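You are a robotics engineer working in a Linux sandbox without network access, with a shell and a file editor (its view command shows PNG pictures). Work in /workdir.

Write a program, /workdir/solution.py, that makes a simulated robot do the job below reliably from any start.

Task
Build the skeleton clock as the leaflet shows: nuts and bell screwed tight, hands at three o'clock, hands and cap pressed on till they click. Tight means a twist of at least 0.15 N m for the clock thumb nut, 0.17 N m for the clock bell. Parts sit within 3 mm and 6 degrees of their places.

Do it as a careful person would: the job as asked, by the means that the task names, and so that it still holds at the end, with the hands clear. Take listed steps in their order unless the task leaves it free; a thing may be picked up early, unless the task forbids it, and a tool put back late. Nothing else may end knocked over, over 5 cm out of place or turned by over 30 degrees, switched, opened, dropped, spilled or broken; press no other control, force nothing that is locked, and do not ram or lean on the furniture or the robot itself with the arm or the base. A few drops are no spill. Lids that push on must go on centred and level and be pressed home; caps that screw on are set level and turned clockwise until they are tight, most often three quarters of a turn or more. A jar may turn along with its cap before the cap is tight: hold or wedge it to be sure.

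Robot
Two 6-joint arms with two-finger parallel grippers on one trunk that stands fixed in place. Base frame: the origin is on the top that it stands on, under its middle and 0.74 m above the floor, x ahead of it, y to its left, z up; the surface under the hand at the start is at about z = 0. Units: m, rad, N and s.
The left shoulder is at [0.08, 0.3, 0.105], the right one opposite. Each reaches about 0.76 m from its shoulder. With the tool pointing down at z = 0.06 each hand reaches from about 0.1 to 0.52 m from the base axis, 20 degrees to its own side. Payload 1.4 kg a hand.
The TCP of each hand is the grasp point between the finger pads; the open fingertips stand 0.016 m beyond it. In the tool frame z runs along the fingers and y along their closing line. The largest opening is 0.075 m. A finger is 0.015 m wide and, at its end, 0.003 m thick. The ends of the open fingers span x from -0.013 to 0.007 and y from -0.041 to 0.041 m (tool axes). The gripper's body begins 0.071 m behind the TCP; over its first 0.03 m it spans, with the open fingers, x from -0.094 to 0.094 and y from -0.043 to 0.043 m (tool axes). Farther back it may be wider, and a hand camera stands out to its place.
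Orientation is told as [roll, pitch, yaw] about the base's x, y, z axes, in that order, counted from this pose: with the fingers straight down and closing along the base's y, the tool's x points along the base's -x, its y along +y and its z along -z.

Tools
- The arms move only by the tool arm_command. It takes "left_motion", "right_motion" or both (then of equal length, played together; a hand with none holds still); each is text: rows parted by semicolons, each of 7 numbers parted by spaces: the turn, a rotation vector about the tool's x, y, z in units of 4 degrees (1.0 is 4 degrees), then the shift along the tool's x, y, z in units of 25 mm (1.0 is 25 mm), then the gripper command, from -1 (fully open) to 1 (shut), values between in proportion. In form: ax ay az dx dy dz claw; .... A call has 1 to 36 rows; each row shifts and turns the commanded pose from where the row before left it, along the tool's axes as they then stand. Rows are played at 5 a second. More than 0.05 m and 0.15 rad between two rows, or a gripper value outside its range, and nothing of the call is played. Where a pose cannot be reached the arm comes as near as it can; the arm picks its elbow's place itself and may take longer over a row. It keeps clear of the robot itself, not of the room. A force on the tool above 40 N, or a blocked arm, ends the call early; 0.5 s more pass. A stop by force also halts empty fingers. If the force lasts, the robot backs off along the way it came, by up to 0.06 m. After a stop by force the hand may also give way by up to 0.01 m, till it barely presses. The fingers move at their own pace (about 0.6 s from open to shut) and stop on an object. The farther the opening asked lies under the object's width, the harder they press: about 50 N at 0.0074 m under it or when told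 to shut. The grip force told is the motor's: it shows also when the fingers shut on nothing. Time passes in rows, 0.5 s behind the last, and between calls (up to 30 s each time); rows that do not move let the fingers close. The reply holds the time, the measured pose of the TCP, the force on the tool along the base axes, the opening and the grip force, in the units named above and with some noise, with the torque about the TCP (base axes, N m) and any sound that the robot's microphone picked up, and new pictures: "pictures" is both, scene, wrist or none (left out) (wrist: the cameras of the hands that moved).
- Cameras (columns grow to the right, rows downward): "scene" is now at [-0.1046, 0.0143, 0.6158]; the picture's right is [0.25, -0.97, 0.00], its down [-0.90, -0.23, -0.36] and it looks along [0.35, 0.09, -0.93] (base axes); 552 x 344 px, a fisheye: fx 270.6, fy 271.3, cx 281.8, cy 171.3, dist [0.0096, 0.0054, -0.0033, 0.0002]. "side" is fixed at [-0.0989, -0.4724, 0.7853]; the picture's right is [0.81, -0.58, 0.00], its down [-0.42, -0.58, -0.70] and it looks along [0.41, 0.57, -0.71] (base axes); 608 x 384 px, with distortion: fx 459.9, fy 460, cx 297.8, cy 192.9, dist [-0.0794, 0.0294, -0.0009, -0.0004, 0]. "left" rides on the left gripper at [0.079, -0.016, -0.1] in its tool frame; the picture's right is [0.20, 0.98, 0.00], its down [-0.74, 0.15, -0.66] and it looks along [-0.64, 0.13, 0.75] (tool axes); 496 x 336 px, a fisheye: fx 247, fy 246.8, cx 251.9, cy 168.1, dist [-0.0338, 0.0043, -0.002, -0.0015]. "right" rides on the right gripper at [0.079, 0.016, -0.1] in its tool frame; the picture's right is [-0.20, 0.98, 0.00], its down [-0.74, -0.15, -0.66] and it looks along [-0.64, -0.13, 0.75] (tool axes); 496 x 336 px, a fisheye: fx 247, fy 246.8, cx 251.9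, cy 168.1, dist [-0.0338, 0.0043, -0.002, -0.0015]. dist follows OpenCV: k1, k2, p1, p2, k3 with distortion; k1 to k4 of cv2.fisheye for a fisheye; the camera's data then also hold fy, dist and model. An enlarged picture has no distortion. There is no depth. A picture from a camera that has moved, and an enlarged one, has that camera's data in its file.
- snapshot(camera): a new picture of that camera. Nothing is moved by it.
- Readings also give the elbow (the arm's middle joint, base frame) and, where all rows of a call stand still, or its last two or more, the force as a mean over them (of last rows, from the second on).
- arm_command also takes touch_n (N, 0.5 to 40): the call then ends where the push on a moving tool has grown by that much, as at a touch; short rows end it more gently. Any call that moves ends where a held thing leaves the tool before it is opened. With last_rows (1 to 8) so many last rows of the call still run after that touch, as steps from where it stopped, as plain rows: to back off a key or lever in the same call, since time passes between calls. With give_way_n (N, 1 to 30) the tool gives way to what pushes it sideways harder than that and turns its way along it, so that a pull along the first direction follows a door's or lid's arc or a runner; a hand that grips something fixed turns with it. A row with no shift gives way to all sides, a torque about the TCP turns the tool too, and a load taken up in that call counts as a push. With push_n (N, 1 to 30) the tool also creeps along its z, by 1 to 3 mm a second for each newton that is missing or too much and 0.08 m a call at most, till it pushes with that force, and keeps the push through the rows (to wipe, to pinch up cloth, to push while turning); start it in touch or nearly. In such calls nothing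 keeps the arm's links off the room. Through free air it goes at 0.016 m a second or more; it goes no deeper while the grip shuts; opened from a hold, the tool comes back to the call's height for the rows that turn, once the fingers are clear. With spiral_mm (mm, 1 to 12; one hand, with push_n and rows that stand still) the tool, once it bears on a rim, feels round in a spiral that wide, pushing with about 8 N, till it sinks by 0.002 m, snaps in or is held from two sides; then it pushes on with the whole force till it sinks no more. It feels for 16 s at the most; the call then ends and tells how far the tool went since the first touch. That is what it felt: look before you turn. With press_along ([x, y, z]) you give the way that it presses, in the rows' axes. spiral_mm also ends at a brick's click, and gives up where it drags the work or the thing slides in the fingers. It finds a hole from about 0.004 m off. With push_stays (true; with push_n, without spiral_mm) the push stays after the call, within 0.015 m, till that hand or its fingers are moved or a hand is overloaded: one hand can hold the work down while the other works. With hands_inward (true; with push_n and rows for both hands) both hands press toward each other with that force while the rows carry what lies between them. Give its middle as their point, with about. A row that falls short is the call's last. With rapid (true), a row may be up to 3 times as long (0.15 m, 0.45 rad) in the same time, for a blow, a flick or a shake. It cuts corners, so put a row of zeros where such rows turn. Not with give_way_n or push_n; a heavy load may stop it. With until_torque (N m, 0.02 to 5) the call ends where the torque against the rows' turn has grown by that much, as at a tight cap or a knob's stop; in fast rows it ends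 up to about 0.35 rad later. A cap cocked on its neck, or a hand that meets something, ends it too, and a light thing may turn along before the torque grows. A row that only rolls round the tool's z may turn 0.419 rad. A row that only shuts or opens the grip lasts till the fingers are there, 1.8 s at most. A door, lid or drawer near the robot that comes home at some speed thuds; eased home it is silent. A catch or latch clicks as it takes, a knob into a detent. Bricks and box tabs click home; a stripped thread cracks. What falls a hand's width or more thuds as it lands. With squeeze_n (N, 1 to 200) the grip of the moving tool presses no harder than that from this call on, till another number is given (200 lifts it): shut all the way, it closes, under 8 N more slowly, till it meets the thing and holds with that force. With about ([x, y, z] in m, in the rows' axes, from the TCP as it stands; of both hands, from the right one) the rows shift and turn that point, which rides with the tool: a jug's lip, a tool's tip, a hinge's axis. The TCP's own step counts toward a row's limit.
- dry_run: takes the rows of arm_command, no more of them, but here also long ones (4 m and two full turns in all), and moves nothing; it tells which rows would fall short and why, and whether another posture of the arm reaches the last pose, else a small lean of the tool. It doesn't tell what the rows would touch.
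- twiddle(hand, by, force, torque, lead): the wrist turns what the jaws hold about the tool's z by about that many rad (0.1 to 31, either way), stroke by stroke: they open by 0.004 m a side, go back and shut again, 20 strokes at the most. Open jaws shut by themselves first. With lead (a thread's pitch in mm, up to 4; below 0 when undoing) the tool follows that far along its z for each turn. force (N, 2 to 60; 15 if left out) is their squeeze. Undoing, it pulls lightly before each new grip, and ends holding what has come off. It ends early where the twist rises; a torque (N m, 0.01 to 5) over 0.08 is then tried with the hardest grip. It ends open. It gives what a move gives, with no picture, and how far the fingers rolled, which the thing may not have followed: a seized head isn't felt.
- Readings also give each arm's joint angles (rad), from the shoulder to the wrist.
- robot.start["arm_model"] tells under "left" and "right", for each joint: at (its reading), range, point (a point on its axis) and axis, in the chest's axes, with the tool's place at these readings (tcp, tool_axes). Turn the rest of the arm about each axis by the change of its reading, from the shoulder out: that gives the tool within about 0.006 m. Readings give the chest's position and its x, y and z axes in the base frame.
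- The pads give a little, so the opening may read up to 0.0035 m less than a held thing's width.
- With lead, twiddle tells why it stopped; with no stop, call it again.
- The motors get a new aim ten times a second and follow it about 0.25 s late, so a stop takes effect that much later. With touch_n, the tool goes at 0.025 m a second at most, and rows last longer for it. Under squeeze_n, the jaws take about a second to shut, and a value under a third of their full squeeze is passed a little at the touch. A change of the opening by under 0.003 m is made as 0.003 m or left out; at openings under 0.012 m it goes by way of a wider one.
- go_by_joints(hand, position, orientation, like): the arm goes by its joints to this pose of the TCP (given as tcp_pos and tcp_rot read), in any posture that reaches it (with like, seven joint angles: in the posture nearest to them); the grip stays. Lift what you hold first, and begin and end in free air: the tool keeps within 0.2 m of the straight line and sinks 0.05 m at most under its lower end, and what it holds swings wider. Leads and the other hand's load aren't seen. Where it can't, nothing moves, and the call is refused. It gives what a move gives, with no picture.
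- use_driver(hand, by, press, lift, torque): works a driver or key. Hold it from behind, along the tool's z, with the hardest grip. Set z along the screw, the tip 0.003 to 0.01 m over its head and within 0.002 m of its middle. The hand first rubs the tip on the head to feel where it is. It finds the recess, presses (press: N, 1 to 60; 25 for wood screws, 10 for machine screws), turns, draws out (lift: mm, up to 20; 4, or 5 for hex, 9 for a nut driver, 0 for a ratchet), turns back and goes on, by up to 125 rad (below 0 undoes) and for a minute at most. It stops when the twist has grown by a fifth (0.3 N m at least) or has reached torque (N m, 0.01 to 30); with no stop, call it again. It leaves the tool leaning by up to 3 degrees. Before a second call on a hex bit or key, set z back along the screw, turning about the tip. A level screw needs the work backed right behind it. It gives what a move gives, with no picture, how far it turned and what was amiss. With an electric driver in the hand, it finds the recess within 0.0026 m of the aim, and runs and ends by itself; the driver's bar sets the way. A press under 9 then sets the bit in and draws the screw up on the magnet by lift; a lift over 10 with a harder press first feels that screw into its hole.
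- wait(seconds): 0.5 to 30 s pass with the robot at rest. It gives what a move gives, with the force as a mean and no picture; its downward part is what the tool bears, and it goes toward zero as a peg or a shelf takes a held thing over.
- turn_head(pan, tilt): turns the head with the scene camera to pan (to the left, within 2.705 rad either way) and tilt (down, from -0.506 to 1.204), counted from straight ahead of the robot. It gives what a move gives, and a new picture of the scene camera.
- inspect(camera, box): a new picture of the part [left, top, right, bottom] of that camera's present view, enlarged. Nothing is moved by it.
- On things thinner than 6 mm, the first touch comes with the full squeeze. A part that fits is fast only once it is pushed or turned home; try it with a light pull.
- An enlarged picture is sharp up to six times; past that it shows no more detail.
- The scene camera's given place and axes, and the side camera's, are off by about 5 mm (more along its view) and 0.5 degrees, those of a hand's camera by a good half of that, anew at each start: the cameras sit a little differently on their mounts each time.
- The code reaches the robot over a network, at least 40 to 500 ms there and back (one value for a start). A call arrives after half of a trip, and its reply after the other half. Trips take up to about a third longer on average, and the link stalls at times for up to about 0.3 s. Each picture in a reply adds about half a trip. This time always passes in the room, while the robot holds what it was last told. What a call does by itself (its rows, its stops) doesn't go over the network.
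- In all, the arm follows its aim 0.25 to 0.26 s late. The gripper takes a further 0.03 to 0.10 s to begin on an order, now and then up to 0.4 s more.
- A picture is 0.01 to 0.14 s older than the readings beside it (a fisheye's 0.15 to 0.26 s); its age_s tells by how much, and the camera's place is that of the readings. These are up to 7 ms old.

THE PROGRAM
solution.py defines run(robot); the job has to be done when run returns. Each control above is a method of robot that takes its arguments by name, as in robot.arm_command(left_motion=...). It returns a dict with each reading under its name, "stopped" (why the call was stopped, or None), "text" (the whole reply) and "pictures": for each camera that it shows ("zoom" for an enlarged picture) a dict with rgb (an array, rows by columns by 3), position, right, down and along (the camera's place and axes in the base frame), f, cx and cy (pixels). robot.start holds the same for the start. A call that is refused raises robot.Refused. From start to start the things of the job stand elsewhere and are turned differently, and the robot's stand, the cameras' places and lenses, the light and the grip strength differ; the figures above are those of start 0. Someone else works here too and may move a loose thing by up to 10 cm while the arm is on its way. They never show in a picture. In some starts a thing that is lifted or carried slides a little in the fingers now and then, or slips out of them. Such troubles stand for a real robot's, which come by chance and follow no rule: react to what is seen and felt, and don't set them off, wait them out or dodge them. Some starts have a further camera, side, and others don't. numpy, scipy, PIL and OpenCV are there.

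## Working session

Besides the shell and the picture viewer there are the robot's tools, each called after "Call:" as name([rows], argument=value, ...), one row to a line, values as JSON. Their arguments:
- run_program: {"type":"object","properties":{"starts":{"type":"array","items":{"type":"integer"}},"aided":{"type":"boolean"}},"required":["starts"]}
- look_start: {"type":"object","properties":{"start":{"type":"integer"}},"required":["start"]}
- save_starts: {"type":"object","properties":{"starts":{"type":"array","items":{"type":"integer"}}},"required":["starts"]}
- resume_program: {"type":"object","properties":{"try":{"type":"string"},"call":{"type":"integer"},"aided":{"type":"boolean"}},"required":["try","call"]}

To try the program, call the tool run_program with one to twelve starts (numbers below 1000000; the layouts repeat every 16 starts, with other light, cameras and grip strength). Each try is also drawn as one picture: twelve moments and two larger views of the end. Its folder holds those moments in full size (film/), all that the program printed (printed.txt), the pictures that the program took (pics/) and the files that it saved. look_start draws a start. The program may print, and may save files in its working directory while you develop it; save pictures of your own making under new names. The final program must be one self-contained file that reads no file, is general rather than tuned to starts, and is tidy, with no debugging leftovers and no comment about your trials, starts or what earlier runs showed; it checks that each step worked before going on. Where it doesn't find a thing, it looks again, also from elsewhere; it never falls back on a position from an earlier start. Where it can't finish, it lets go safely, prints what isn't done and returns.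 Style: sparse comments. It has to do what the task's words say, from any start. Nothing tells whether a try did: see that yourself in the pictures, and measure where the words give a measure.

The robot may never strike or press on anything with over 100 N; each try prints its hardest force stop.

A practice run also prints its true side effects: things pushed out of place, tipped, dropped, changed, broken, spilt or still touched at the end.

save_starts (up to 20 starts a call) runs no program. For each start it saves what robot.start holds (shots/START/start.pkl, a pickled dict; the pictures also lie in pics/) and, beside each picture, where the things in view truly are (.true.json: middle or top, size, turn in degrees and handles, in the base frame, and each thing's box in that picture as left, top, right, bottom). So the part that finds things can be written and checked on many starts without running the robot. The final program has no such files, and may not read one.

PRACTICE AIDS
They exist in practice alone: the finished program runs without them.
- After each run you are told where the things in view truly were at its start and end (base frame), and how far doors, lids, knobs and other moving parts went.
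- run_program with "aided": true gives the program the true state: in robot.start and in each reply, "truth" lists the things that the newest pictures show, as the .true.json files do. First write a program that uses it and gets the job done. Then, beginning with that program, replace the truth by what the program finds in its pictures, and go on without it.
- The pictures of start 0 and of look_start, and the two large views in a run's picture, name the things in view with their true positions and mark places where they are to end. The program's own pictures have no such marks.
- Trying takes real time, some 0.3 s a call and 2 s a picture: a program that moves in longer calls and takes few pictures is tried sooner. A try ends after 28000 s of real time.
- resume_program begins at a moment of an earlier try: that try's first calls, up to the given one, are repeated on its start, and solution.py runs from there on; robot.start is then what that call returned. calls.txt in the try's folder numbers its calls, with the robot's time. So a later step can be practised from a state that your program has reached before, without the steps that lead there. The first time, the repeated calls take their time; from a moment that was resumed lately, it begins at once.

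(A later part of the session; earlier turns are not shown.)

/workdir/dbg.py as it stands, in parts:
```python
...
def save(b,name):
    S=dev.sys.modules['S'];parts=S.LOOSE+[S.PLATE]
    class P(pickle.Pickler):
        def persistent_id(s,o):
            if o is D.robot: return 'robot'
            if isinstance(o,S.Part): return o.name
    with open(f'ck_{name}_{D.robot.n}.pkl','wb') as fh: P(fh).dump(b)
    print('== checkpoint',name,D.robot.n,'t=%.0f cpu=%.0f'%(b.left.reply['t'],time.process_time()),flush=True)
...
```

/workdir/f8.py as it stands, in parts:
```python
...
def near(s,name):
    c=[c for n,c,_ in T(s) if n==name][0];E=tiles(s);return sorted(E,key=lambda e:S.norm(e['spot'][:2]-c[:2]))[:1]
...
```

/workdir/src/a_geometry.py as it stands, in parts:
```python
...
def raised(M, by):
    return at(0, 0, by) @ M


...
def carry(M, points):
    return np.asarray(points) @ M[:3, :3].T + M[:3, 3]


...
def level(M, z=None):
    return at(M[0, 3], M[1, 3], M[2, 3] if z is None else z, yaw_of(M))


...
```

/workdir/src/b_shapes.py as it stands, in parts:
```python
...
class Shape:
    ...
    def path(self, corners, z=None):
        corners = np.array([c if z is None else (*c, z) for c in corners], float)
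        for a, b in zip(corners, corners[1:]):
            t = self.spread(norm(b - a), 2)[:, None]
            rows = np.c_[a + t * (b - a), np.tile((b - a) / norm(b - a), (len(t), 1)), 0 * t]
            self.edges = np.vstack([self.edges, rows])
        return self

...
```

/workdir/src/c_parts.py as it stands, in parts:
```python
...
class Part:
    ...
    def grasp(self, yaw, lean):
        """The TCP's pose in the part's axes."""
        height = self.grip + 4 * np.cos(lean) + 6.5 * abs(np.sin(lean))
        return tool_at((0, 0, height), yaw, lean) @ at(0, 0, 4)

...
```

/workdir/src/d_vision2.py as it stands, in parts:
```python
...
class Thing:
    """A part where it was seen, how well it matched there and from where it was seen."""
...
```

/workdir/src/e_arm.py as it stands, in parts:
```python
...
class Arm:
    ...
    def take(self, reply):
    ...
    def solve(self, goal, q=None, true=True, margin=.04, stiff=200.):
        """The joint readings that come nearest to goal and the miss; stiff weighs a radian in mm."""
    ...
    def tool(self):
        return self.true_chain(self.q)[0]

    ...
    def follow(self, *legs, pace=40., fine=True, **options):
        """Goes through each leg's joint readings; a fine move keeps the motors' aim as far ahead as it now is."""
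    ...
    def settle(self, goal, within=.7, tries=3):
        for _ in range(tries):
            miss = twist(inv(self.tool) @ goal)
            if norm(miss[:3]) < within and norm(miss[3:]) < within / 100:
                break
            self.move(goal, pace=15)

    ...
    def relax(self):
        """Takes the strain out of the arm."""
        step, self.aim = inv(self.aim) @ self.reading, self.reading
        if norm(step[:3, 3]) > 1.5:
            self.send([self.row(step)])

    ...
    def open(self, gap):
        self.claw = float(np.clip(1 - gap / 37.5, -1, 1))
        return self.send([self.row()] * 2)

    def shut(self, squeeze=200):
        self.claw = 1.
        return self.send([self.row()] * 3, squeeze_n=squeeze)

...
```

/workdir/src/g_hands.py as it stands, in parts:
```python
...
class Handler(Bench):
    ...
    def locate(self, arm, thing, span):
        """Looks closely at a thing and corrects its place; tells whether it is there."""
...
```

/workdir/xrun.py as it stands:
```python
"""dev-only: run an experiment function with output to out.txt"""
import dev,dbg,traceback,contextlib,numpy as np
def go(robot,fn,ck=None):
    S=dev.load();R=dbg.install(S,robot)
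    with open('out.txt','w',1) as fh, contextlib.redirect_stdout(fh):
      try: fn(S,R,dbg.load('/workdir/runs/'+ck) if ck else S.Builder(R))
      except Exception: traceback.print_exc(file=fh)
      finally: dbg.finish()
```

```bash
cd /workdir; cut -c1-330 runs/021_start5/out.txt | grep -v -E '_base|_hold'
```

```text
plan thumb nut [110. 128.  11.] 0.8 tilt 1 merit 0.82 lean 0.10
   0520_locate thumb  0.81/149 [-0.5 -5.3 -1.7 1.0 0.4 0.0] tilt0
   0524_locate thumb  0.89/149 [-2.3 4.5 0.8 0.0 0.1 -0.0] tilt0
   0529_locate thumb  0.88/149 [0.5 -0.9 -0.4 -0.1 0.1 -0.0] tilt0
   531 shut tip [108.3 126.5 6.3] lag [-0.4 -1.3 -1.0] F [1.4 -2.9 -0.0] M [0.03 0.01 0.02] gap 22.3 
   miss [-2.63  5.48  8.94] [0.62 1.33 0.45]
   miss [ 1.77 -0.56  4.51] [ 0.17 -0.49 -0.66]
   miss [ 1.81 -1.51  4.42] [ 0.09 -0.56 -0.54]
   miss [-0.84  0.06  0.44] [-0.1  -0.14  0.03]
   miss [ 0.25 -0.47  1.07] [-0.49 -0.21  0.06]
== checkpoint a 544 t=629 cpu=4
   > 545 arm_command stopped in row 4 (left hand): the force on the tool changed by as much as was asked; the commanded pose now lies on the row's line, as far along as the tool got
   > 546 arm_command stopped in row 3 (left hand): the force on the tool changed by as much as was asked; the commanded pose now lies on the row's line, as far along as the tool got
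left 6.662511271722683
down nut [ 1.39 -0.85  5.4  -0.8   0.02  0.07]
   547 down tip [245.5 180.9 82.0] lag [0.2 0.2 -0.1] F [-2.7 2.3 -0.1] M [-0.01 -0.01 0.03] gap 22.3 stopped in row 3 (left hand): the force 
== checkpoint b 547 t=632 cpu=4
None [ 0.62 -0.13  2.04  1.2   1.58 -0.38]
turn0 nut [  1.58  -1.     4.88  -0.47  -0.06 -13.04]
   549 turn0 tip [244.9 180.1 81.7] lag [0.5 0.9 -0.5] F [0.1 -0.7 4.8] M [-0.09 -0.13 0.06] gap 22.3 
None [ 0.64 -0.14  2.05  1.21  1.56 -0.6 ]
turn1 nut [  1.4   -1.13   4.42  -0.21  -0.14 -26.78]
   551 turn1 tip [245.3 180.8 81.6] lag [0.1 0.3 -0.6] F [1.6 -3.3 5.9] M [0.01 -0.29 0.07] gap 22.3 
None [ 0.67 -0.15  2.06  1.23  1.55 -0.84]
turn2 nut [  0.96  -1.35   4.3   -0.2   -0.18 -41.1 ]
   553 turn2 tip [244.7 179.8 81.7] lag [1.0 0.7 -0.4] F [-1.0 1.3 3.0] M [-0.14 -0.01 0.13] gap 22.3 
None [ 0.68 -0.17  2.08  1.25  1.53 -1.07]
turn3 nut [  0.77  -1.47   4.3   -0.38  -0.12 -55.08]
   555 turn3 tip [244.5 180.0 81.6] lag [1.0 0.8 -0.6] F [0.8 -1.6 5.6] M [-0.11 -0.32 0.08] gap 22.3 
None [ 0.69 -0.19  2.09  1.27  1.53 -1.31]
turn4 nut [  0.32  -1.37   4.42  -0.36  -0.14 -69.78]
   557 turn4 tip [244.3 180.0 81.6] lag [1.2 0.6 -0.6] F [2.5 -1.9 6.0] M [-0.04 -0.09 0.06] gap 22.3 
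None [ 0.69 -0.21  2.11  1.3   1.52 -1.57]
turn5 nut [  0.01  -1.14   4.7   -0.54   0.15 -84.22]
   559 turn5 tip [244.1 181.1 81.5] lag [0.6 1.0 -0.7] F [0.5 -4.1 4.8] M [-0.05 -0.27 0.13] gap 22.3 
None [ 0.69 -0.22  2.12  1.33  1.53 -1.82]
turn6 nut [ -0.39  -1.1    4.72  -0.58   0.49 -98.55]
   561 turn6 tip [244.0 181.0 81.4] lag [0.8 0.8 -0.8] F [0.6 -1.5 4.6] M [-0.31 -0.19 0.06] gap 22.3 
None [ 0.7  -0.24  2.14  1.35  1.56 -2.02]
turn7 nut [  -0.4    -0.48    4.95   -0.03    0.94 -110.76]
   563 turn7 tip [243.0 180.1 81.1] lag [-1.1 1.7 -1.0] F [2.0 -0.6 6.7] M [-0.29 0.07 0.08] gap 22.3 
```

```bash
cd /workdir; cat >> xrun.py <<'E'
def truth(R,name,near=None,cam='left'):
    r=R.snapshot(camera=cam);ts=[t for t in r.get('truth',[]) if name in str(t.get('name'))]
    if near is not None: ts=sorted(ts,key=lambda t:np.linalg.norm(1000*np.array(t['middle'][:2])-near[:2]))[:1]
    return [{k:v for k,v in t.items() if k not in('box','name','size','boxes')} for t in ts] or str(r.get('truth'))[:300]
E
cat > solution.py <<'E'
import sys; sys.path.insert(0,'/workdir')
import xrun,dbg,numpy as np
def main(S,R,b):
    A=b.left;part=S.NUT;seat=S.at(-65,55,47);P=S.carry(b.base@seat,(0,0,0))
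    R.verbose=True
    print(xrun.truth(R,'nut',P))
    def turn(by,**k):
        P=(A.tool@b.hold)[:3,3];path=[A.q]
        for a in np.linspace(0,by,int(abs(by)/.1)+2)[1:]:
            path.append(A.solve(S.at(*P,a)@S.at(*-P)@A.tool,path[-1])[0])
        return A.follow(path[1:],**k)
    for i in range(6):
        s=turn(-(A.q[5]+1.9),push_n=5,until_torque=.2);S.st(A,'turned');print(s,A.q.round(2),xrun.truth(R,'nut',P))
        if s: break
        A.relax();A.open(34);turn(3.4);A.shut(30);S.st(A,'regrip')
def run(robot): xrun.go(robot,main,'021_start5/ck_b_547.pkl')
E
```

```text
(no output)
```

Call:
resume_program(try="021_start5", call=547, aided=true)

```text
start 5: the program ran to its end; ended at 632 s after 1 calls; force stops 0; side effects: sk nut0 is still touched; picture: runs/022_start5/film.png
truly, at the start (base frame, m): spring barrel middle [0.274, 0.519, 0.008], turned 80.0 degrees; large brass wheel middle [0.174, 0.284, 0.017], turned -20.0 degrees; copper wheel middle [0.122, 0.411, 0.019], turned -8.0 degrees; steel escape wheel middle [0.539, 0.474, 0.021], turned 23.0 degrees; blue anchor middle [0.277, 0.368, 0.031], turned -56.0 degrees; clock pillar middle [0.349, 0.59, 0.022], turned -111.0 degrees; clock pillar middle [0.353, 0.409, 0.032], turned -94.0 degrees; clock pillar middle [0.437, 0.302, 0.032], turned -4.0 degrees; clock pillar middle [0.381, 0.541, 0.022], turned -10.0 degrees; front plate middle [0.38, -0.055, 0.014], turned -90.0 degrees; enamel clock face middle [0.424, -0.231, 0.015], turned -102.0 degrees; clock thumb nut middle [0.094, 0.131, 0.007], turned 161.0 degrees; clock thumb nut middle [0.174, -0.079, 0.007], turned 45.0 degrees; clock thumb nut middle [0.204, -0.139, 0.007], turned -9.0 degrees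; clock thumb nut middle [0.144, -0.13, 0.007], turned 125.0 degrees; short hour hand middle [0.206, -0.209, 0.005], turned -109.0 degrees
truly, at the end (base frame, m): spring barrel middle [0.252, 0.13, 0.033], turned -147.0 degrees; large brass wheel middle [0.295, 0.13, 0.042], turned 38.0 degrees; copper wheel middle [0.323, 0.103, 0.044], turned -145.0 degrees; steel escape wheel middle [0.344, 0.13, 0.046], turned -23.0 degrees; blue anchor middle [0.368, 0.13, 0.046], turned -90.0 degrees; clock pillar middle [0.23, 0.185, 0.047], turned -142.0 degrees; clock pillar middle [0.38, 0.075, 0.047], turned -142.0 degrees; clock pillar middle [0.38, 0.185, 0.047], turned -21.0 degrees; clock pillar middle [0.23, 0.075, 0.047], turned -86.0 degrees; front plate middle [0.305, 0.13, 0.071], turned -90.0 degrees; enamel clock face middle [0.424, -0.231, 0.015], turned -102.0 degrees; clock thumb nut middle [0.23, 0.185, 0.085], turned 145.0 degrees; clock thumb nut middle [0.174, -0.079, 0.007], turned 45.0 degrees; clock thumb nut middle [0.204, -0.139, 0.007], turned -9.0 degrees; clock thumb nut middle [0.144, -0.13, 0.007], turned 125.0 degrees; short hour hand middle [0.206, -0.209, 0.005], turned -109.0 degrees
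```

```bash
cd /workdir; cut -c1-330 runs/022_start5/out.txt; python - <<'E'
import pickle,json,glob
print(open(glob.glob('shots/5/pics/*left*.true.json')[0]).read()[:700])
E
```

```text
Traceback (most recent call last):
  File "/workdir/xrun.py", line 6, in go
    try: fn(S,R,dbg.load('/workdir/runs/'+ck) if ck else S.Builder(R))
         ~~^^^^^^^^^^^^^^^^^^^^^^^^^^^^^^^^^^^^^^^^^^^^^^^^^^^^^^^^^^^
  File "solution.py", line 6, in main
    print(xrun.truth(R,'nut',P))
          ~~~~~~~~~~^^^^^^^^^^^
  File "/workdir/xrun.py", line 11, in truth
    if near is not None: ts=sorted(ts,key=lambda t:np.linalg.norm(1000*np.array(t['middle'][:2])-near[:2]))[:1]
                            ~~~~~~^^^^^^^^^^^^^^^^^^^^^^^^^^^^^^^^^^^^^^^^^^^^^^^^^^^^^^^^^^^^^^^^^^^^^^^^^
  File "/workdir/xrun.py", line 11, in <lambda>
    if near is not None: ts=sorted(ts,key=lambda t:np.linalg.norm(1000*np.array(t['middle'][:2])-near[:2]))[:1]
                                                                                ~^^^^^^^^^^
KeyError: 'middle'
{"time_s": 0.0, "things": [{"name": "spring barrel", "centre": [0.274, 0.519, 0.008], "size": [0.066, 0.065, 0.016], "yaw": 80.0, "tilt": 0, "foot_top_z": [0.0, 0.016], "box": [184, 128, 236, 175]}, {"name": "large brass wheel", "centre": [0.174, 0.284, 0.017], "size": [0.06, 0.058, 0.034], "yaw": -20.0, "tilt": 0, "foot_top_z": [0.0, 0.034], "box": [5, 39, 56, 109]}, {"name": "copper wheel", "centre": [0.122, 0.411, 0.019], "size": [0.052, 0.05, 0.038], "yaw": -8.0, "tilt": 0, "foot_top_z": [0.0, 0.038], "box": [68, -10, 140, 67]}, {"name": "steel escape wheel", "centre": [0.539, 0.474, 0.021], "size": [0.039, 0.038, 0.042], "yaw": 23.0, "tilt": 0, "foot_top_z": [0.0, 0.042], "box": [166, 2
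```

```bash
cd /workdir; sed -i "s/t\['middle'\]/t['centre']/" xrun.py
```

```text
(no output)
```

Call:
resume_program(try="021_start5", call=547, aided=true)

```text
start 5: the program ran to its end; ended at 700 s after 26 calls; force stops 0; side effects: sk plate is still touched; sk nut0 is still touched; picture: runs/023_start5/film.png
truly, at the start (base frame, m): spring barrel middle [0.274, 0.519, 0.008], turned 80.0 degrees; large brass wheel middle [0.174, 0.284, 0.017], turned -20.0 degrees; copper wheel middle [0.122, 0.411, 0.019], turned -8.0 degrees; steel escape wheel middle [0.539, 0.474, 0.021], turned 23.0 degrees; blue anchor middle [0.277, 0.368, 0.031], turned -56.0 degrees; clock pillar middle [0.349, 0.59, 0.022], turned -111.0 degrees; clock pillar middle [0.353, 0.409, 0.032], turned -94.0 degrees; clock pillar middle [0.437, 0.302, 0.032], turned -4.0 degrees; clock pillar middle [0.381, 0.541, 0.022], turned -10.0 degrees; front plate middle [0.38, -0.055, 0.014], turned -90.0 degrees; enamel clock face middle [0.424, -0.231, 0.015], turned -102.0 degrees; clock thumb nut middle [0.094, 0.131, 0.007], turned 161.0 degrees; clock thumb nut middle [0.174, -0.079, 0.007], turned 45.0 degrees; clock thumb nut middle [0.204, -0.139, 0.007], turned -9.0 degrees; clock thumb nut middle [0.144, -0.13, 0.007], turned 125.0 degrees; short hour hand middle [0.206, -0.209, 0.005], turned -109.0 degrees
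truly, at the end (base frame, m): spring barrel middle [0.252, 0.13, 0.033], turned -147.0 degrees; large brass wheel middle [0.295, 0.13, 0.042], turned 38.0 degrees; copper wheel middle [0.323, 0.103, 0.044], turned -145.0 degrees; steel escape wheel middle [0.344, 0.13, 0.046], turned -23.0 degrees; blue anchor middle [0.368, 0.13, 0.046], turned -90.0 degrees; clock pillar middle [0.23, 0.185, 0.047], turned -142.0 degrees; clock pillar middle [0.38, 0.075, 0.047], turned -142.0 degrees; clock pillar middle [0.38, 0.185, 0.047], turned -29.0 degrees; clock pillar middle [0.23, 0.075, 0.047], turned -87.0 degrees; front plate middle [0.304, 0.13, 0.071], turned -90.0 degrees; enamel clock face middle [0.424, -0.231, 0.015], turned -102.0 degrees; clock thumb nut middle [0.23, 0.185, 0.083], turned -36.0 degrees; clock thumb nut middle [0.174, -0.079, 0.007], turned 45.0 degrees; clock thumb nut middle [0.204, -0.139, 0.007], turned -9.0 degrees; clock thumb nut middle [0.144, -0.13, 0.007], turned 125.0 degrees; short hour hand middle [0.206, -0.209, 0.005], turned -109.0 degrees
```

```bash
cd /workdir; cut -c1-330 runs/023_start5/out.txt
```

```text
[{'centre': [0.23, 0.185, 0.085], 'yaw': 145.0, 'tilt': 0, 'foot_top_z': [0.078, 0.092]}]
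   549 turned tip [244.5 181.2 81.7] lag [-0.0 0.9 -0.4] F [-0.2 -1.7 3.6] M [-0.30 -0.12 0.08] gap 22.3 
None [ 0.68 -0.22  2.12  1.33  1.52 -1.8 ] [{'centre': [0.23, 0.185, 0.085], 'yaw': 48.0, 'tilt': 0, 'foot_top_z': [0.078, 0.092]}]
   553 regrip tip [244.0 181.7 79.9] lag [-0.7 0.2 -1.7] F [3.9 -1.9 1.1] M [-0.02 0.10 -0.04] gap 23.0 
   554 turned tip [245.1 181.6 78.9] lag [-0.8 -0.3 -2.8] F [2.2 -2.7 7.9] M [-0.20 0.05 0.09] gap 23.0 
None [ 0.69 -0.21  2.12  1.3   1.53 -1.64] [{'centre': [0.23, 0.185, 0.084], 'yaw': -136.0, 'tilt': 0, 'foot_top_z': [0.077, 0.091]}]
   559 regrip tip [244.4 181.9 74.7] lag [-1.2 0.4 -4.0] F [-0.5 0.1 1.0] M [-0.18 -0.22 -0.07] gap 22.7 
   560 turned tip [245.5 182.1 73.9] lag [-0.8 -0.3 -5.0] F [1.4 -2.2 4.4] M [-0.25 -0.11 0.07] gap 22.7 
None [ 0.69 -0.21  2.14  1.28  1.54 -1.61] [{'centre': [0.23, 0.185, 0.084], 'yaw': 32.0, 'tilt': 0, 'foot_top_z': [0.077, 0.091]}]
   565 regrip tip [262.5 182.4 71.2] lag [6.4 15.0 -4.3] F [4.5 2.5 12.4] M [0.00 -0.10 0.00] gap 0.0 
   566 turned tip [255.0 171.4 73.0] lag [1.3 -12.9 -0.4] F [-0.4 -1.2 4.1] M [-0.12 -0.06 0.06] gap 0.0 
None [ 0.64 -0.09  2.04  1.33  1.46 -1.69] [{'centre': [0.23, 0.185, 0.084], 'yaw': 46.0, 'tilt': 0, 'foot_top_z': [0.077, 0.091]}]
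   571 regrip tip [240.5 176.5 73.4] lag [-2.9 -13.6 -1.2] F [-3.2 0.9 2.6] M [-0.17 -0.05 0.00] gap 23.8 
   > 572 arm_command stopped in row 3 (left hand): the torque grew by the amount asked; the commanded pose is now the measured one
   572 turned tip [239.8 179.2 73.6] lag [0.0 -0.0 0.0] F [-3.7 2.8 0.6] M [-0.30 -0.20 -0.12] gap 24.1 stopped in row 3 (left hand): the torque
stopped in row 3 (left hand): the torque grew by the amount asked; the commanded pose is now the measured one [ 0.56 -0.06  2.01  1.37  1.82  1.46] [{'centre': [0.23, 0.185, 0.083], 'yaw': -36.0, 'tilt': 0, 'foot_top_z': [0.076, 0.09]}]
```

```bash
cd /workdir; cat > solution.py <<'E'
import sys; sys.path.insert(0,'/workdir')
import xrun,dbg,numpy as np
def main(S,R,b):
    A=b.left;part=S.NUT;seat=S.at(-65,55,47);P=S.carry(b.base@seat,(0,0,0))
    R.verbose=True
    def turn(P,by,up=0,**k):
        path=[A.q];T=A.tool
        for s in np.linspace(0,1,int(abs(by)/.1)+2)[1:]:
            path.append(A.solve(S.at(0,0,up*s)@S.at(*P,by*s)@S.at(*-P)@T,path[-1])[0])
        return A.follow(path[1:],**k)
    M=A.tool@b.hold;th=S.Thing(part,S.level(M));lean=.1
    head=lambda: np.arctan2(-A.tool[0,1],A.tool[1,1])
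    for i in range(16):
        s=turn(th.place[:3,3],-(A.q[5]+1.9),until_torque=.2,**(dict(push_n=4) if i<2 else {}));S.st(A,'turned');print(s,A.q.round(2),xrun.truth(R,'nut',P))
        if s: break
        A.open(36);h0=head();path=[A.q];C=S.at(*th.place[:3,3])
        for h in np.linspace(h0,h0+3.4,30)[1:]: path.append(A.solve(S.raised(C@part.grasp(h,lean),3),path[-1])[0])
        A.follow(path[1:],fine=False);S.st(A,'back')
        b.locate(A,th,3);C=S.at(*th.place[:3,3]);print('  nut at',th.place[:3,3].round(1))
        A.settle(S.raised(C@part.grasp(h,lean),1),1,2);S.st(A,'set')
        A.shut(25);S.st(A,'regrip')
    dbg.save(b,'c')
    for k in range(3):
        s=turn(th.place[:3,3],-.4,until_torque=.2);S.st(A,'again');print(s,A.q.round(2),xrun.truth(R,'nut',P))
def run(robot): xrun.go(robot,main,'021_start5/ck_b_547.pkl')
E
```

```text
(no output)
```

Call:
resume_program(try="021_start5", call=547, aided=true)

```text
start 5: the program ran to its end; ended at 843 s after 94 calls; force stops 0; side effects: sk nut0 is still touched; picture: runs/024_start5/film.png
truly, at the start (base frame, m): spring barrel middle [0.274, 0.519, 0.008], turned 80.0 degrees; large brass wheel middle [0.174, 0.284, 0.017], turned -20.0 degrees; copper wheel middle [0.122, 0.411, 0.019], turned -8.0 degrees; steel escape wheel middle [0.539, 0.474, 0.021], turned 23.0 degrees; blue anchor middle [0.277, 0.368, 0.031], turned -56.0 degrees; clock pillar middle [0.349, 0.59, 0.022], turned -111.0 degrees; clock pillar middle [0.353, 0.409, 0.032], turned -94.0 degrees; clock pillar middle [0.437, 0.302, 0.032], turned -4.0 degrees; clock pillar middle [0.381, 0.541, 0.022], turned -10.0 degrees; front plate middle [0.38, -0.055, 0.014], turned -90.0 degrees; enamel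 clock face middle [0.424, -0.231, 0.015], turned -102.0 degrees; clock thumb nut middle [0.094, 0.131, 0.007], turned 161.0 degrees; clock thumb nut middle [0.174, -0.079, 0.007], turned 45.0 degrees; clock thumb nut middle [0.204, -0.139, 0.007], turned -9.0 degrees; clock thumb nut middle [0.144, -0.13, 0.007], turned 125.0 degrees; short hour hand middle [0.206, -0.209, 0.005], turned -109.0 degrees
truly, at the end (base frame, m): spring barrel middle [0.252, 0.13, 0.033], turned -147.0 degrees; large brass wheel middle [0.295, 0.13, 0.042], turned 38.0 degrees; copper wheel middle [0.323, 0.103, 0.044], turned -145.0 degrees; steel escape wheel middle [0.344, 0.13, 0.046], turned -23.0 degrees; blue anchor middle [0.368, 0.13, 0.046], turned -90.0 degrees; clock pillar middle [0.23, 0.185, 0.047], turned -142.0 degrees; clock pillar middle [0.38, 0.075, 0.047], turned -142.0 degrees; clock pillar middle [0.38, 0.185, 0.047], turned -21.0 degrees; clock pillar middle [0.23, 0.075, 0.047], turned -86.0 degrees; front plate middle [0.305, 0.13, 0.071], turned -90.0 degrees; enamel clock face middle [0.424, -0.231, 0.015], turned -102.0 degrees; clock thumb nut middle [0.23, 0.185, 0.079], turned 132.0 degrees; clock thumb nut middle [0.174, -0.079, 0.007], turned 45.0 degrees; clock thumb nut middle [0.204, -0.139, 0.007], turned -9.0 degrees; clock thumb nut middle [0.144, -0.13, 0.007], turned 125.0 degrees; short hour hand middle [0.206, -0.209, 0.005], turned -109.0 degrees
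```

```bash
cd /workdir; d=$(ls -d runs/*_start5 | tail -1); echo $d; cut -c1-230 $d/out.txt
```

```text
runs/024_start5
   548 turned tip [244.3 180.7 81.8] lag [0.4 0.6 -0.4] F [2.0 -2.7 4.6] M [-0.19 0.07 0.09] gap 22.3 
None [ 0.69 -0.23  2.12  1.33  1.52 -1.8 ] [{'centre': [0.23, 0.185, 0.085], 'yaw': 48.0, 'tilt': 0, 'foot_top_z': [0.078, 0.092]}]
   551 back tip [246.3 179.0 82.1] lag [-1.1 2.3 -2.3] F [2.4 1.0 1.1] M [-0.10 -0.03 -0.04] gap 36.4 
   0552_locate thumb  0.93/149 [-1.4 0.7 1.0 0.1 0.1 0.0] tilt0
  nut at [243.9 181.8  77.9]
   553 set tip [244.5 181.7 83.5] lag [-0.9 2.4 -2.1] F [3.7 -1.6 0.6] M [-0.08 -0.03 -0.03] gap 36.4 
   554 regrip tip [244.0 182.2 83.4] lag [-0.8 1.7 -2.1] F [1.1 -1.1 0.6] M [0.03 -0.04 -0.09] gap 23.0 
   555 turned tip [245.2 182.0 82.9] lag [-1.1 -2.4 -2.8] F [2.1 -2.1 4.7] M [-0.18 -0.02 0.10] gap 23.0 
None [ 0.69 -0.22  2.11  1.31  1.53 -1.63] [{'centre': [0.23, 0.185, 0.084], 'yaw': -138.0, 'tilt': 0, 'foot_top_z': [0.077, 0.091]}]
   558 back tip [245.1 180.4 81.3] lag [-1.6 2.0 -4.0] F [3.7 -2.4 0.6] M [-0.10 -0.03 -0.08] gap 36.0 
   0559_locate thumb  0.95/149 [0.3 0.7 -0.8 0.0 0.0 0.0] tilt0
  nut at [244.4 182.4  77.1]
   561 set tip [243.6 183.4 82.5] lag [-1.1 1.4 -5.1] F [2.9 0.4 -0.9] M [-0.07 -0.01 -0.07] gap 36.0 
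   562 regrip tip [244.3 183.3 82.6] lag [-0.8 1.9 -5.0] F [2.2 -0.7 0.1] M [-0.05 0.07 -0.02] gap 22.7 
   563 turned tip [243.7 180.7 82.8] lag [0.3 -2.2 -4.8] F [3.4 -1.6 1.0] M [-0.15 -0.06 0.08] gap 22.3 
None [ 0.69 -0.21  2.1   1.33  1.52 -1.64] [{'centre': [0.23, 0.185, 0.084], 'yaw': 29.0, 'tilt': 0, 'foot_top_z': [0.077, 0.091]}]
   566 back tip [245.6 180.4 80.5] lag [-2.0 2.3 -3.9] F [3.1 -2.0 2.2] M [-0.05 0.00 -0.08] gap 35.6 
   0567_locate thumb  0.95/149 [-0.2 0.2 -0.5 -0.0 -0.1 0.0] tilt0
  nut at [244.3 182.7  76.6]
   569 set tip [244.0 183.4 82.9] lag [-2.3 1.8 -4.1] F [1.0 -1.2 -0.7] M [-0.14 -0.04 -0.02] gap 35.6 
   570 regrip tip [245.0 183.7 83.4] lag [-1.6 2.4 -3.8] F [-0.1 -0.2 -0.6] M [-0.05 -0.03 0.00] gap 23.0 
   571 turned tip [243.8 181.1 83.1] lag [0.3 -3.4 -4.3] F [3.7 -4.2 2.1] M [0.04 0.15 0.10] gap 23.0 
None [ 0.68 -0.21  2.1   1.32  1.52 -1.64] [{'centre': [0.23, 0.185, 0.083], 'yaw': -166.0, 'tilt': 0, 'foot_top_z': [0.076, 0.09]}]
   574 back tip [245.2 180.9 80.6] lag [-1.9 1.9 -3.4] F [3.7 -2.6 1.8] M [-0.10 0.00 -0.08] gap 36.0 
   0575_locate thumb  0.95/149 [0.1 0.4 -0.7 0.1 0.0 0.0] tilt0
  nut at [244.5 183.1  76. ]
   577 set tip [244.7 183.1 82.0] lag [-1.7 2.3 -3.5] F [3.5 -0.3 1.1] M [-0.12 0.00 -0.05] gap 36.0 
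   578 regrip tip [244.6 183.3 82.1] lag [-1.5 2.1 -3.4] F [2.7 -0.8 0.7] M [-0.01 0.12 -0.03] gap 22.3 
   579 turned tip [244.2 181.5 81.7] lag [1.3 -3.2 -4.0] F [2.0 -2.7 2.2] M [-0.19 -0.11 0.09] gap 22.3 
None [ 0.68 -0.21  2.11  1.32  1.52 -1.64] [{'centre': [0.23, 0.185, 0.083], 'yaw': 1.0, 'tilt': 0, 'foot_top_z': [0.076, 0.09]}]
   582 back tip [246.0 180.6 79.4] lag [-2.2 2.8 -3.8] F [4.3 -1.6 1.7] M [-0.11 -0.05 -0.05] gap 35.6 
   0583_locate thumb  0.95/149 [-0.1 -0.7 -0.7 -0.1 0.0 0.0] tilt0
  nut at [244.2 182.4  75.3]
   584 set tip [243.8 182.2 80.8] lag [-2.8 2.3 -4.0] F [1.0 1.0 0.8] M [-0.07 0.01 -0.09] gap 35.6 
   585 regrip tip [244.1 182.8 80.7] lag [-2.2 2.3 -4.0] F [0.9 -0.3 -0.3] M [0.01 0.00 -0.10] gap 23.0 
   586 turned tip [244.7 181.4 80.7] lag [0.9 -3.4 -4.4] F [4.7 -1.8 1.2] M [-0.14 0.01 0.14] gap 23.0 
None [ 0.69 -0.22  2.12  1.31  1.52 -1.64] [{'centre': [0.23, 0.185, 0.082], 'yaw': 167.0, 'tilt': 0, 'foot_top_z': [0.075, 0.089]}]
   589 back tip [244.8 179.6 78.8] lag [-2.9 2.3 -3.6] F [3.0 -2.4 0.7] M [-0.10 -0.01 -0.09] gap 36.0 
   0590_locate thumb  0.93/149 [0.0 0.2 -0.6 0.1 -0.0 0.0] tilt0
  nut at [244.2 182.6  74.6]
   592 set tip [245.0 183.4 81.1] lag [-2.7 2.9 -3.7] F [3.3 -1.5 1.1] M [-0.09 -0.05 -0.03] gap 36.0 
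   593 regrip tip [244.9 183.7 81.1] lag [-2.5 2.6 -3.8] F [3.3 -2.2 0.9] M [0.02 0.06 -0.04] gap 22.3 
   594 turned tip [243.7 180.9 81.0] lag [1.4 -3.8 -4.3] F [3.5 -2.3 0.7] M [-0.18 -0.10 0.08] gap 22.3 
None [ 0.69 -0.21  2.11  1.31  1.52 -1.63] [{'centre': [0.23, 0.185, 0.081], 'yaw': -28.0, 'tilt': 0, 'foot_top_z': [0.074, 0.089]}]
   597 back tip [245.1 179.2 77.8] lag [-3.3 2.7 -3.9] F [3.9 -1.7 1.4] M [-0.08 -0.01 -0.04] gap 35.6 
   0598_locate thumb  0.91/149 [0.2 0.1 -0.2 -0.0 0.0 0.0] tilt0
  nut at [244.4 182.6  74.4]
   600 set tip [244.0 183.3 80.5] lag [-3.6 0.2 -4.6] F [3.3 -1.5 -0.4] M [-0.04 0.01 -0.04] gap 35.6 
   601 regrip tip [244.4 182.9 80.7] lag [-3.8 0.7 -4.3] F [-0.2 -0.0 0.1] M [-0.02 0.01 0.01] gap 23.0 
   602 turned tip [245.0 181.6 80.6] lag [2.7 -2.5 -5.0] F [2.3 -1.7 1.8] M [-0.23 -0.10 0.08] gap 23.0 
None [ 0.68 -0.2   2.11  1.32  1.51 -1.65] [{'centre': [0.23, 0.185, 0.081], 'yaw': 138.0, 'tilt': 0, 'foot_top_z': [0.074, 0.088]}]
   605 back tip [243.9 179.2 77.7] lag [-3.9 1.5 -3.7] F [3.2 -1.4 0.9] M [-0.06 -0.02 -0.11] gap 36.0 
   0606_locate thumb  0.91/149 [-0.2 -0.3 -0.5 -0.0 0.0 0.0] tilt0
  nut at [244.1 182.3  73.9]
   608 set tip [244.2 182.9 79.4] lag [-4.3 0.9 -4.6] F [-0.8 -1.2 -0.8] M [-0.06 0.03 -0.05] gap 36.0 
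   609 regrip tip [244.8 182.9 80.1] lag [-4.0 1.2 -4.0] F [0.0 -1.5 -0.3] M [0.22 0.13 0.02] gap 22.3 
   610 turned tip [244.6 181.6 80.1] lag [2.2 -3.2 -4.7] F [3.7 -2.1 0.9] M [-0.19 -0.03 0.10] gap 22.3 
None [ 0.69 -0.21  2.12  1.31  1.52 -1.64] [{'centre': [0.23, 0.185, 0.08], 'yaw': -57.0, 'tilt': 0, 'foot_top_z': [0.073, 0.087]}]
   613 back tip [243.9 177.6 77.0] lag [-4.9 2.4 -3.7] F [4.3 -1.8 0.5] M [-0.08 0.01 -0.07] gap 35.6 
   0614_locate thumb  0.93/149 [-0.2 0.2 -0.6 0.1 -0.1 0.0] tilt0
  nut at [244.  182.5  73.3]
   616 set tip [243.5 183.7 78.7] lag [-4.7 -0.1 -4.7] F [1.3 -1.8 -2.2] M [-0.04 0.02 0.04] gap 35.6 
   617 regrip tip [245.3 184.4 79.4] lag [-3.2 1.0 -4.2] F [0.6 -1.6 -1.0] M [0.13 0.10 0.02] gap 23.0 
   618 turned tip [243.0 180.3 79.3] lag [2.1 -2.8 -4.6] F [3.4 -2.7 0.9] M [-0.11 0.04 0.10] gap 23.0 
None [ 0.7  -0.21  2.12  1.31  1.52 -1.64] [{'centre': [0.23, 0.185, 0.08], 'yaw': 109.0, 'tilt': 0, 'foot_top_z': [0.073, 0.087]}]
   621 back tip [243.5 178.6 76.1] lag [-4.4 1.9 -4.2] F [3.0 -2.5 2.4] M [-0.13 -0.06 -0.05] gap 36.0 
   0622_locate thumb  0.94/149 [-0.0 0.2 -0.4 -0.1 -0.1 0.0] tilt0
  nut at [244.  182.8  72.9]
   624 set tip [244.2 182.7 80.0] lag [-4.5 0.5 -4.4] F [1.4 0.1 -1.0] M [-0.07 -0.01 -0.05] gap 36.0 
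   625 regrip tip [244.5 182.6 80.0] lag [-4.6 0.9 -4.3] F [-2.6 1.6 -0.9] M [-0.15 -0.08 -0.06] gap 22.7 
   626 turned tip [244.4 181.6 79.8] lag [3.8 -3.3 -5.3] F [3.5 -2.3 1.7] M [-0.17 -0.01 0.08] gap 22.3 
None [ 0.69 -0.22  2.12  1.3   1.52 -1.64] [{'centre': [0.23, 0.185, 0.079], 'yaw': -87.0, 'tilt': 0, 'foot_top_z': [0.072, 0.086]}]
   629 back tip [242.3 177.8 75.5] lag [-5.8 1.4 -4.2] F [2.9 -2.2 1.5] M [-0.08 -0.03 -0.05] gap 35.6 
   0630_locate thumb  0.96/149 [0.4 -0.3 -0.6 -0.0 0.0 0.0] tilt0
  nut at [244.3 182.3  72.3]
   632 set tip [244.5 183.6 77.7] lag [-5.3 -0.0 -5.0] F [-2.7 -0.1 -3.1] M [-0.03 -0.03 0.10] gap 35.6 
   633 regrip tip [244.6 183.4 78.0] lag [-5.4 0.2 -4.8] F [-2.5 0.1 -1.1] M [-0.07 -0.12 0.03] gap 23.0 
   > 634 arm_command stopped in row 23 (left hand): the torque grew by the amount asked; the commanded pose is now the measured one
   634 turned tip [244.9 181.3 78.3] lag [0.0 -0.0 0.0] F [0.3 0.5 -0.3] M [0.05 0.15 -0.19] gap 22.7 stopped in row 23 (left hand): the torqu
stopped in row 23 (left hand): the torque grew by the amount asked; the commanded pose is now the measured one [ 0.67 -0.16  2.08  1.23  1.53 -0.96] [{'centre': [0.23, 0.185, 0.079], 'yaw': 134.0, 'tilt': 0, 'foot_top_z': [0.072, 
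== checkpoint c 635 t=839 cpu=2
   > 636 arm_command stopped in row 3 (left hand): the torque grew by the amount asked; the commanded pose is now the measured one
   636 again tip [245.2 181.4 78.3] lag [-0.0 0.0 0.0] F [-3.4 2.1 -1.0] M [0.00 0.12 -0.18] gap 22.7 stopped in row 3 (left hand): the torque
stopped in row 3 (left hand): the torque grew by the amount asked; the commanded pose is now the measured one [ 0.67 -0.16  2.09  1.23  1.54 -1.03] [{'centre': [0.23, 0.185, 0.079], 'yaw': 132.0, 'tilt': 0, 'foot_top_z': [0.072, 0
   > 638 arm_command stopped in row 4 (left hand): the torque grew by the amount asked; the commanded pose is now the measured one
   638 again tip [245.1 181.8 78.1] lag [0.0 -0.0 0.0] F [-2.2 2.6 -0.2] M [0.00 0.13 -0.18] gap 23.0 stopped in row 4 (left hand): the torque
stopped in row 4 (left hand): the torque grew by the amount asked; the commanded pose is now the measured one [ 0.68 -0.17  2.09  1.24  1.54 -1.1 ] [{'centre': [0.23, 0.185, 0.079], 'yaw': 132.0, 'tilt': 0, 'foot_top_z': [0.072, 0
   640 again tip [244.9 181.5 78.0] lag [0.1 0.0 0.0] F [-1.5 -0.2 2.5] M [0.00 -0.11 0.19] gap 22.7 
None [ 0.69 -0.2   2.11  1.27  1.53 -1.41] [{'centre': [0.23, 0.185, 0.079], 'yaw': 132.0, 'tilt': 0, 'foot_top_z': [0.072, 0.086]}]
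```

```bash
cd /workdir
cat > solution.py <<'E'
import sys; sys.path.insert(0,'/workdir')
import xrun,dbg,numpy as np
def main(S,R,b):
    A=b.left;part=S.NUT;seat=S.at(-65,55,47);P=S.carry(b.base@seat,(0,0,0))
    R.verbose=True
    def turn(P,by,up=0,**k):
        path=[A.q];T=A.tool
        for s in np.linspace(0,1,int(abs(by)/.1)+2)[1:]:
            path.append(A.solve(S.at(0,0,up*s)@S.at(*P,by*s)@S.at(*-P)@T,path[-1])[0])
        return A.follow(path[1:],**k)
    C=(A.tool@S.inv(part.grasp(0,.1)))[:3,3]
    def rep(tag): print(tag,'q6 %.3f'%A.q[5],'lag %.1f'%S.tw(S.inv(A.reading)@A.aim)[5],'M',A.torque,'grip',A.reply['left_grasp_force'],'gap',A.gap,[t['yaw'] for t in xrun.truth(R,'nut',P)])
    A.open(36);rep('open');turn(C,1.5);rep('back free');turn(C,-.1);rep('fwd free');turn(C,-.1);rep('fwd free')
    A.shut(200);rep('shut')
    for k in range(22):
        turn(C,-.025);rep('step')
    A.open(36);rep('open')
    r=R.twiddle(hand='left',by=2.,force=20,torque=.25,lead=1.);A.take(r);rep('twiddle')
def run(robot): xrun.go(robot,main,'024_start5/ck_c_635.pkl')
E
```

```text
(no output)
```

Call:
resume_program(try="024_start5", call=635, aided=true)

```text
start 5: the program ran to its end; ended at 904 s after 58 calls; force stops 0; side effects: none; picture: runs/025_start5/film.png
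truly, at the start (base frame, m): spring barrel middle [0.274, 0.519, 0.008], turned 80.0 degrees; large brass wheel middle [0.174, 0.284, 0.017], turned -20.0 degrees; copper wheel middle [0.122, 0.411, 0.019], turned -8.0 degrees; steel escape wheel middle [0.539, 0.474, 0.021], turned 23.0 degrees; blue anchor middle [0.277, 0.368, 0.031], turned -56.0 degrees; clock pillar middle [0.349, 0.59, 0.022], turned -111.0 degrees; clock pillar middle [0.353, 0.409, 0.032], turned -94.0 degrees; clock pillar middle [0.437, 0.302, 0.032], turned -4.0 degrees; clock pillar middle [0.381, 0.541, 0.022], turned -10.0 degrees; front plate middle [0.38, -0.055, 0.014], turned -90.0 degrees; enamel clock face middle [0.424, -0.231, 0.015], turned -102.0 degrees; clock thumb nut middle [0.094, 0.131, 0.007], turned 161.0 degrees; clock thumb nut middle [0.174, -0.079, 0.007], turned 45.0 degrees; clock thumb nut middle [0.204, -0.139, 0.007], turned -9.0 degrees; clock thumb nut middle [0.144, -0.13, 0.007], turned 125.0 degrees; short hour hand middle [0.206, -0.209, 0.005], turned -109.0 degrees
truly, at the end (base frame, m): spring barrel middle [0.252, 0.13, 0.033], turned -147.0 degrees; large brass wheel middle [0.295, 0.13, 0.042], turned 38.0 degrees; copper wheel middle [0.323, 0.103, 0.044], turned -145.0 degrees; steel escape wheel middle [0.344, 0.13, 0.046], turned -23.0 degrees; blue anchor middle [0.368, 0.13, 0.046], turned -90.0 degrees; clock pillar middle [0.23, 0.185, 0.047], turned -142.0 degrees; clock pillar middle [0.38, 0.075, 0.047], turned -142.0 degrees; clock pillar middle [0.38, 0.185, 0.047], turned -21.0 degrees; clock pillar middle [0.23, 0.075, 0.047], turned -86.0 degrees; front plate middle [0.304, 0.13, 0.071], turned -90.0 degrees; enamel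 clock face middle [0.424, -0.231, 0.015], turned -102.0 degrees; clock thumb nut middle [0.23, 0.185, 0.079], turned 120.0 degrees; clock thumb nut middle [0.174, -0.079, 0.007], turned 45.0 degrees; clock thumb nut middle [0.204, -0.139, 0.007], turned -9.0 degrees; clock thumb nut middle [0.144, -0.13, 0.007], turned 125.0 degrees; short hour hand middle [0.206, -0.209, 0.005], turned -109.0 degrees
```

```bash
cd /workdir; d=$(ls -d runs/*_start5 | tail -1); echo $d; cut -c1-430 $d/out.txt
```

```text
runs/025_start5
open q6 -0.959 lag 0.5 M [ 0.03  0.   -0.07] grip 0.1 gap 35.6 [134.0]
back free q6 0.399 lag 0.5 M [-0.06  0.07 -0.08] grip 0.0 gap 35.6 [134.0]
fwd free q6 0.340 lag 2.1 M [-0.02  0.04  0.08] grip 0.0 gap 35.6 [134.0]
fwd free q6 0.246 lag 1.9 M [ 0.05 -0.02  0.08] grip 0.1 gap 35.6 [134.0]
shut q6 0.243 lag 1.8 M [0.03 0.05 0.1 ] grip 57.3 gap 22.700000000000003 [134.0]
step q6 0.239 lag 2.7 M [-0.25  0.21  0.27] grip 56.6 gap 22.700000000000003 [134.0]
step q6 0.228 lag 3.5 M [-0.06  0.07  0.38] grip 57.2 gap 22.700000000000003 [133.0]
step q6 0.210 lag 3.7 M [-0.07  0.05  0.37] grip 57.0 gap 22.700000000000003 [132.0]
step q6 0.191 lag 4.1 M [ 0.31 -0.08  0.39] grip 57.1 gap 22.700000000000003 [131.0]
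step q6 0.170 lag 4.0 M [-0.05  0.03  0.38] grip 56.9 gap 22.700000000000003 [130.0]
step q6 0.142 lag 3.8 M [ 0.21 -0.04  0.39] grip 56.8 gap 22.700000000000003 [130.0]
step q6 0.118 lag 3.6 M [0.04 0.03 0.37] grip 56.9 gap 22.700000000000003 [129.0]
step q6 0.100 lag 3.9 M [ 0.16 -0.02  0.35] grip 56.8 gap 22.700000000000003 [129.0]
step q6 0.067 lag 3.3 M [ 0.   -0.09  0.29] grip 56.9 gap 22.3 [129.0]
step q6 0.040 lag 2.9 M [-0.21  0.03  0.26] grip 56.9 gap 22.3 [129.0]
step q6 0.020 lag 3.2 M [ 0.21 -0.03  0.32] grip 56.3 gap 22.3 [128.0]
step q6 0.001 lag 3.6 M [ 0.09 -0.02  0.28] grip 57.0 gap 22.3 [128.0]
step q6 -0.022 lag 3.4 M [-0.02 -0.02  0.32] grip 57.1 gap 22.3 [128.0]
step q6 -0.040 lag 3.5 M [-0.15  0.03  0.4 ] grip 57.2 gap 22.3 [128.0]
step q6 -0.057 lag 4.1 M [-0.01  0.04  0.44] grip 57.0 gap 22.0 [128.0]
step q6 -0.071 lag 4.4 M [ 0.07 -0.22  0.46] grip 56.8 gap 22.0 [127.0]
step q6 -0.094 lag 4.4 M [0.13 0.12 0.54] grip 56.5 gap 22.0 [126.0]
step q6 -0.115 lag 4.5 M [ 0.03 -0.18  0.53] grip 57.4 gap 22.0 [125.0]
step q6 -0.135 lag 4.5 M [ 0.25 -0.18  0.48] grip 57.3 gap 22.3 [124.0]
step q6 -0.152 lag 4.9 M [ 0.07 -0.31  0.52] grip 56.7 gap 22.3 [123.0]
step q6 -0.175 lag 4.9 M [ 0.02 -0.22  0.57] grip 56.7 gap 22.3 [122.0]
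step q6 -0.195 lag 5.0 M [-0.11 -0.13  0.59] grip 56.7 gap 22.3 [120.0]
open q6 -0.253 lag 1.9 M [ 0.09 -0.02  0.07] grip 0.2 gap 36.4 [120.0]
   > 692 twiddle fingers rolled: 1.588 | strokes: 4 | stopped: the twist at the wrist rose to the torque asked for
twiddle q6 -1.669 lag -89.5 M [-0.05 -0.02  0.06] grip 0.1 gap 35.6 [120.0]
```

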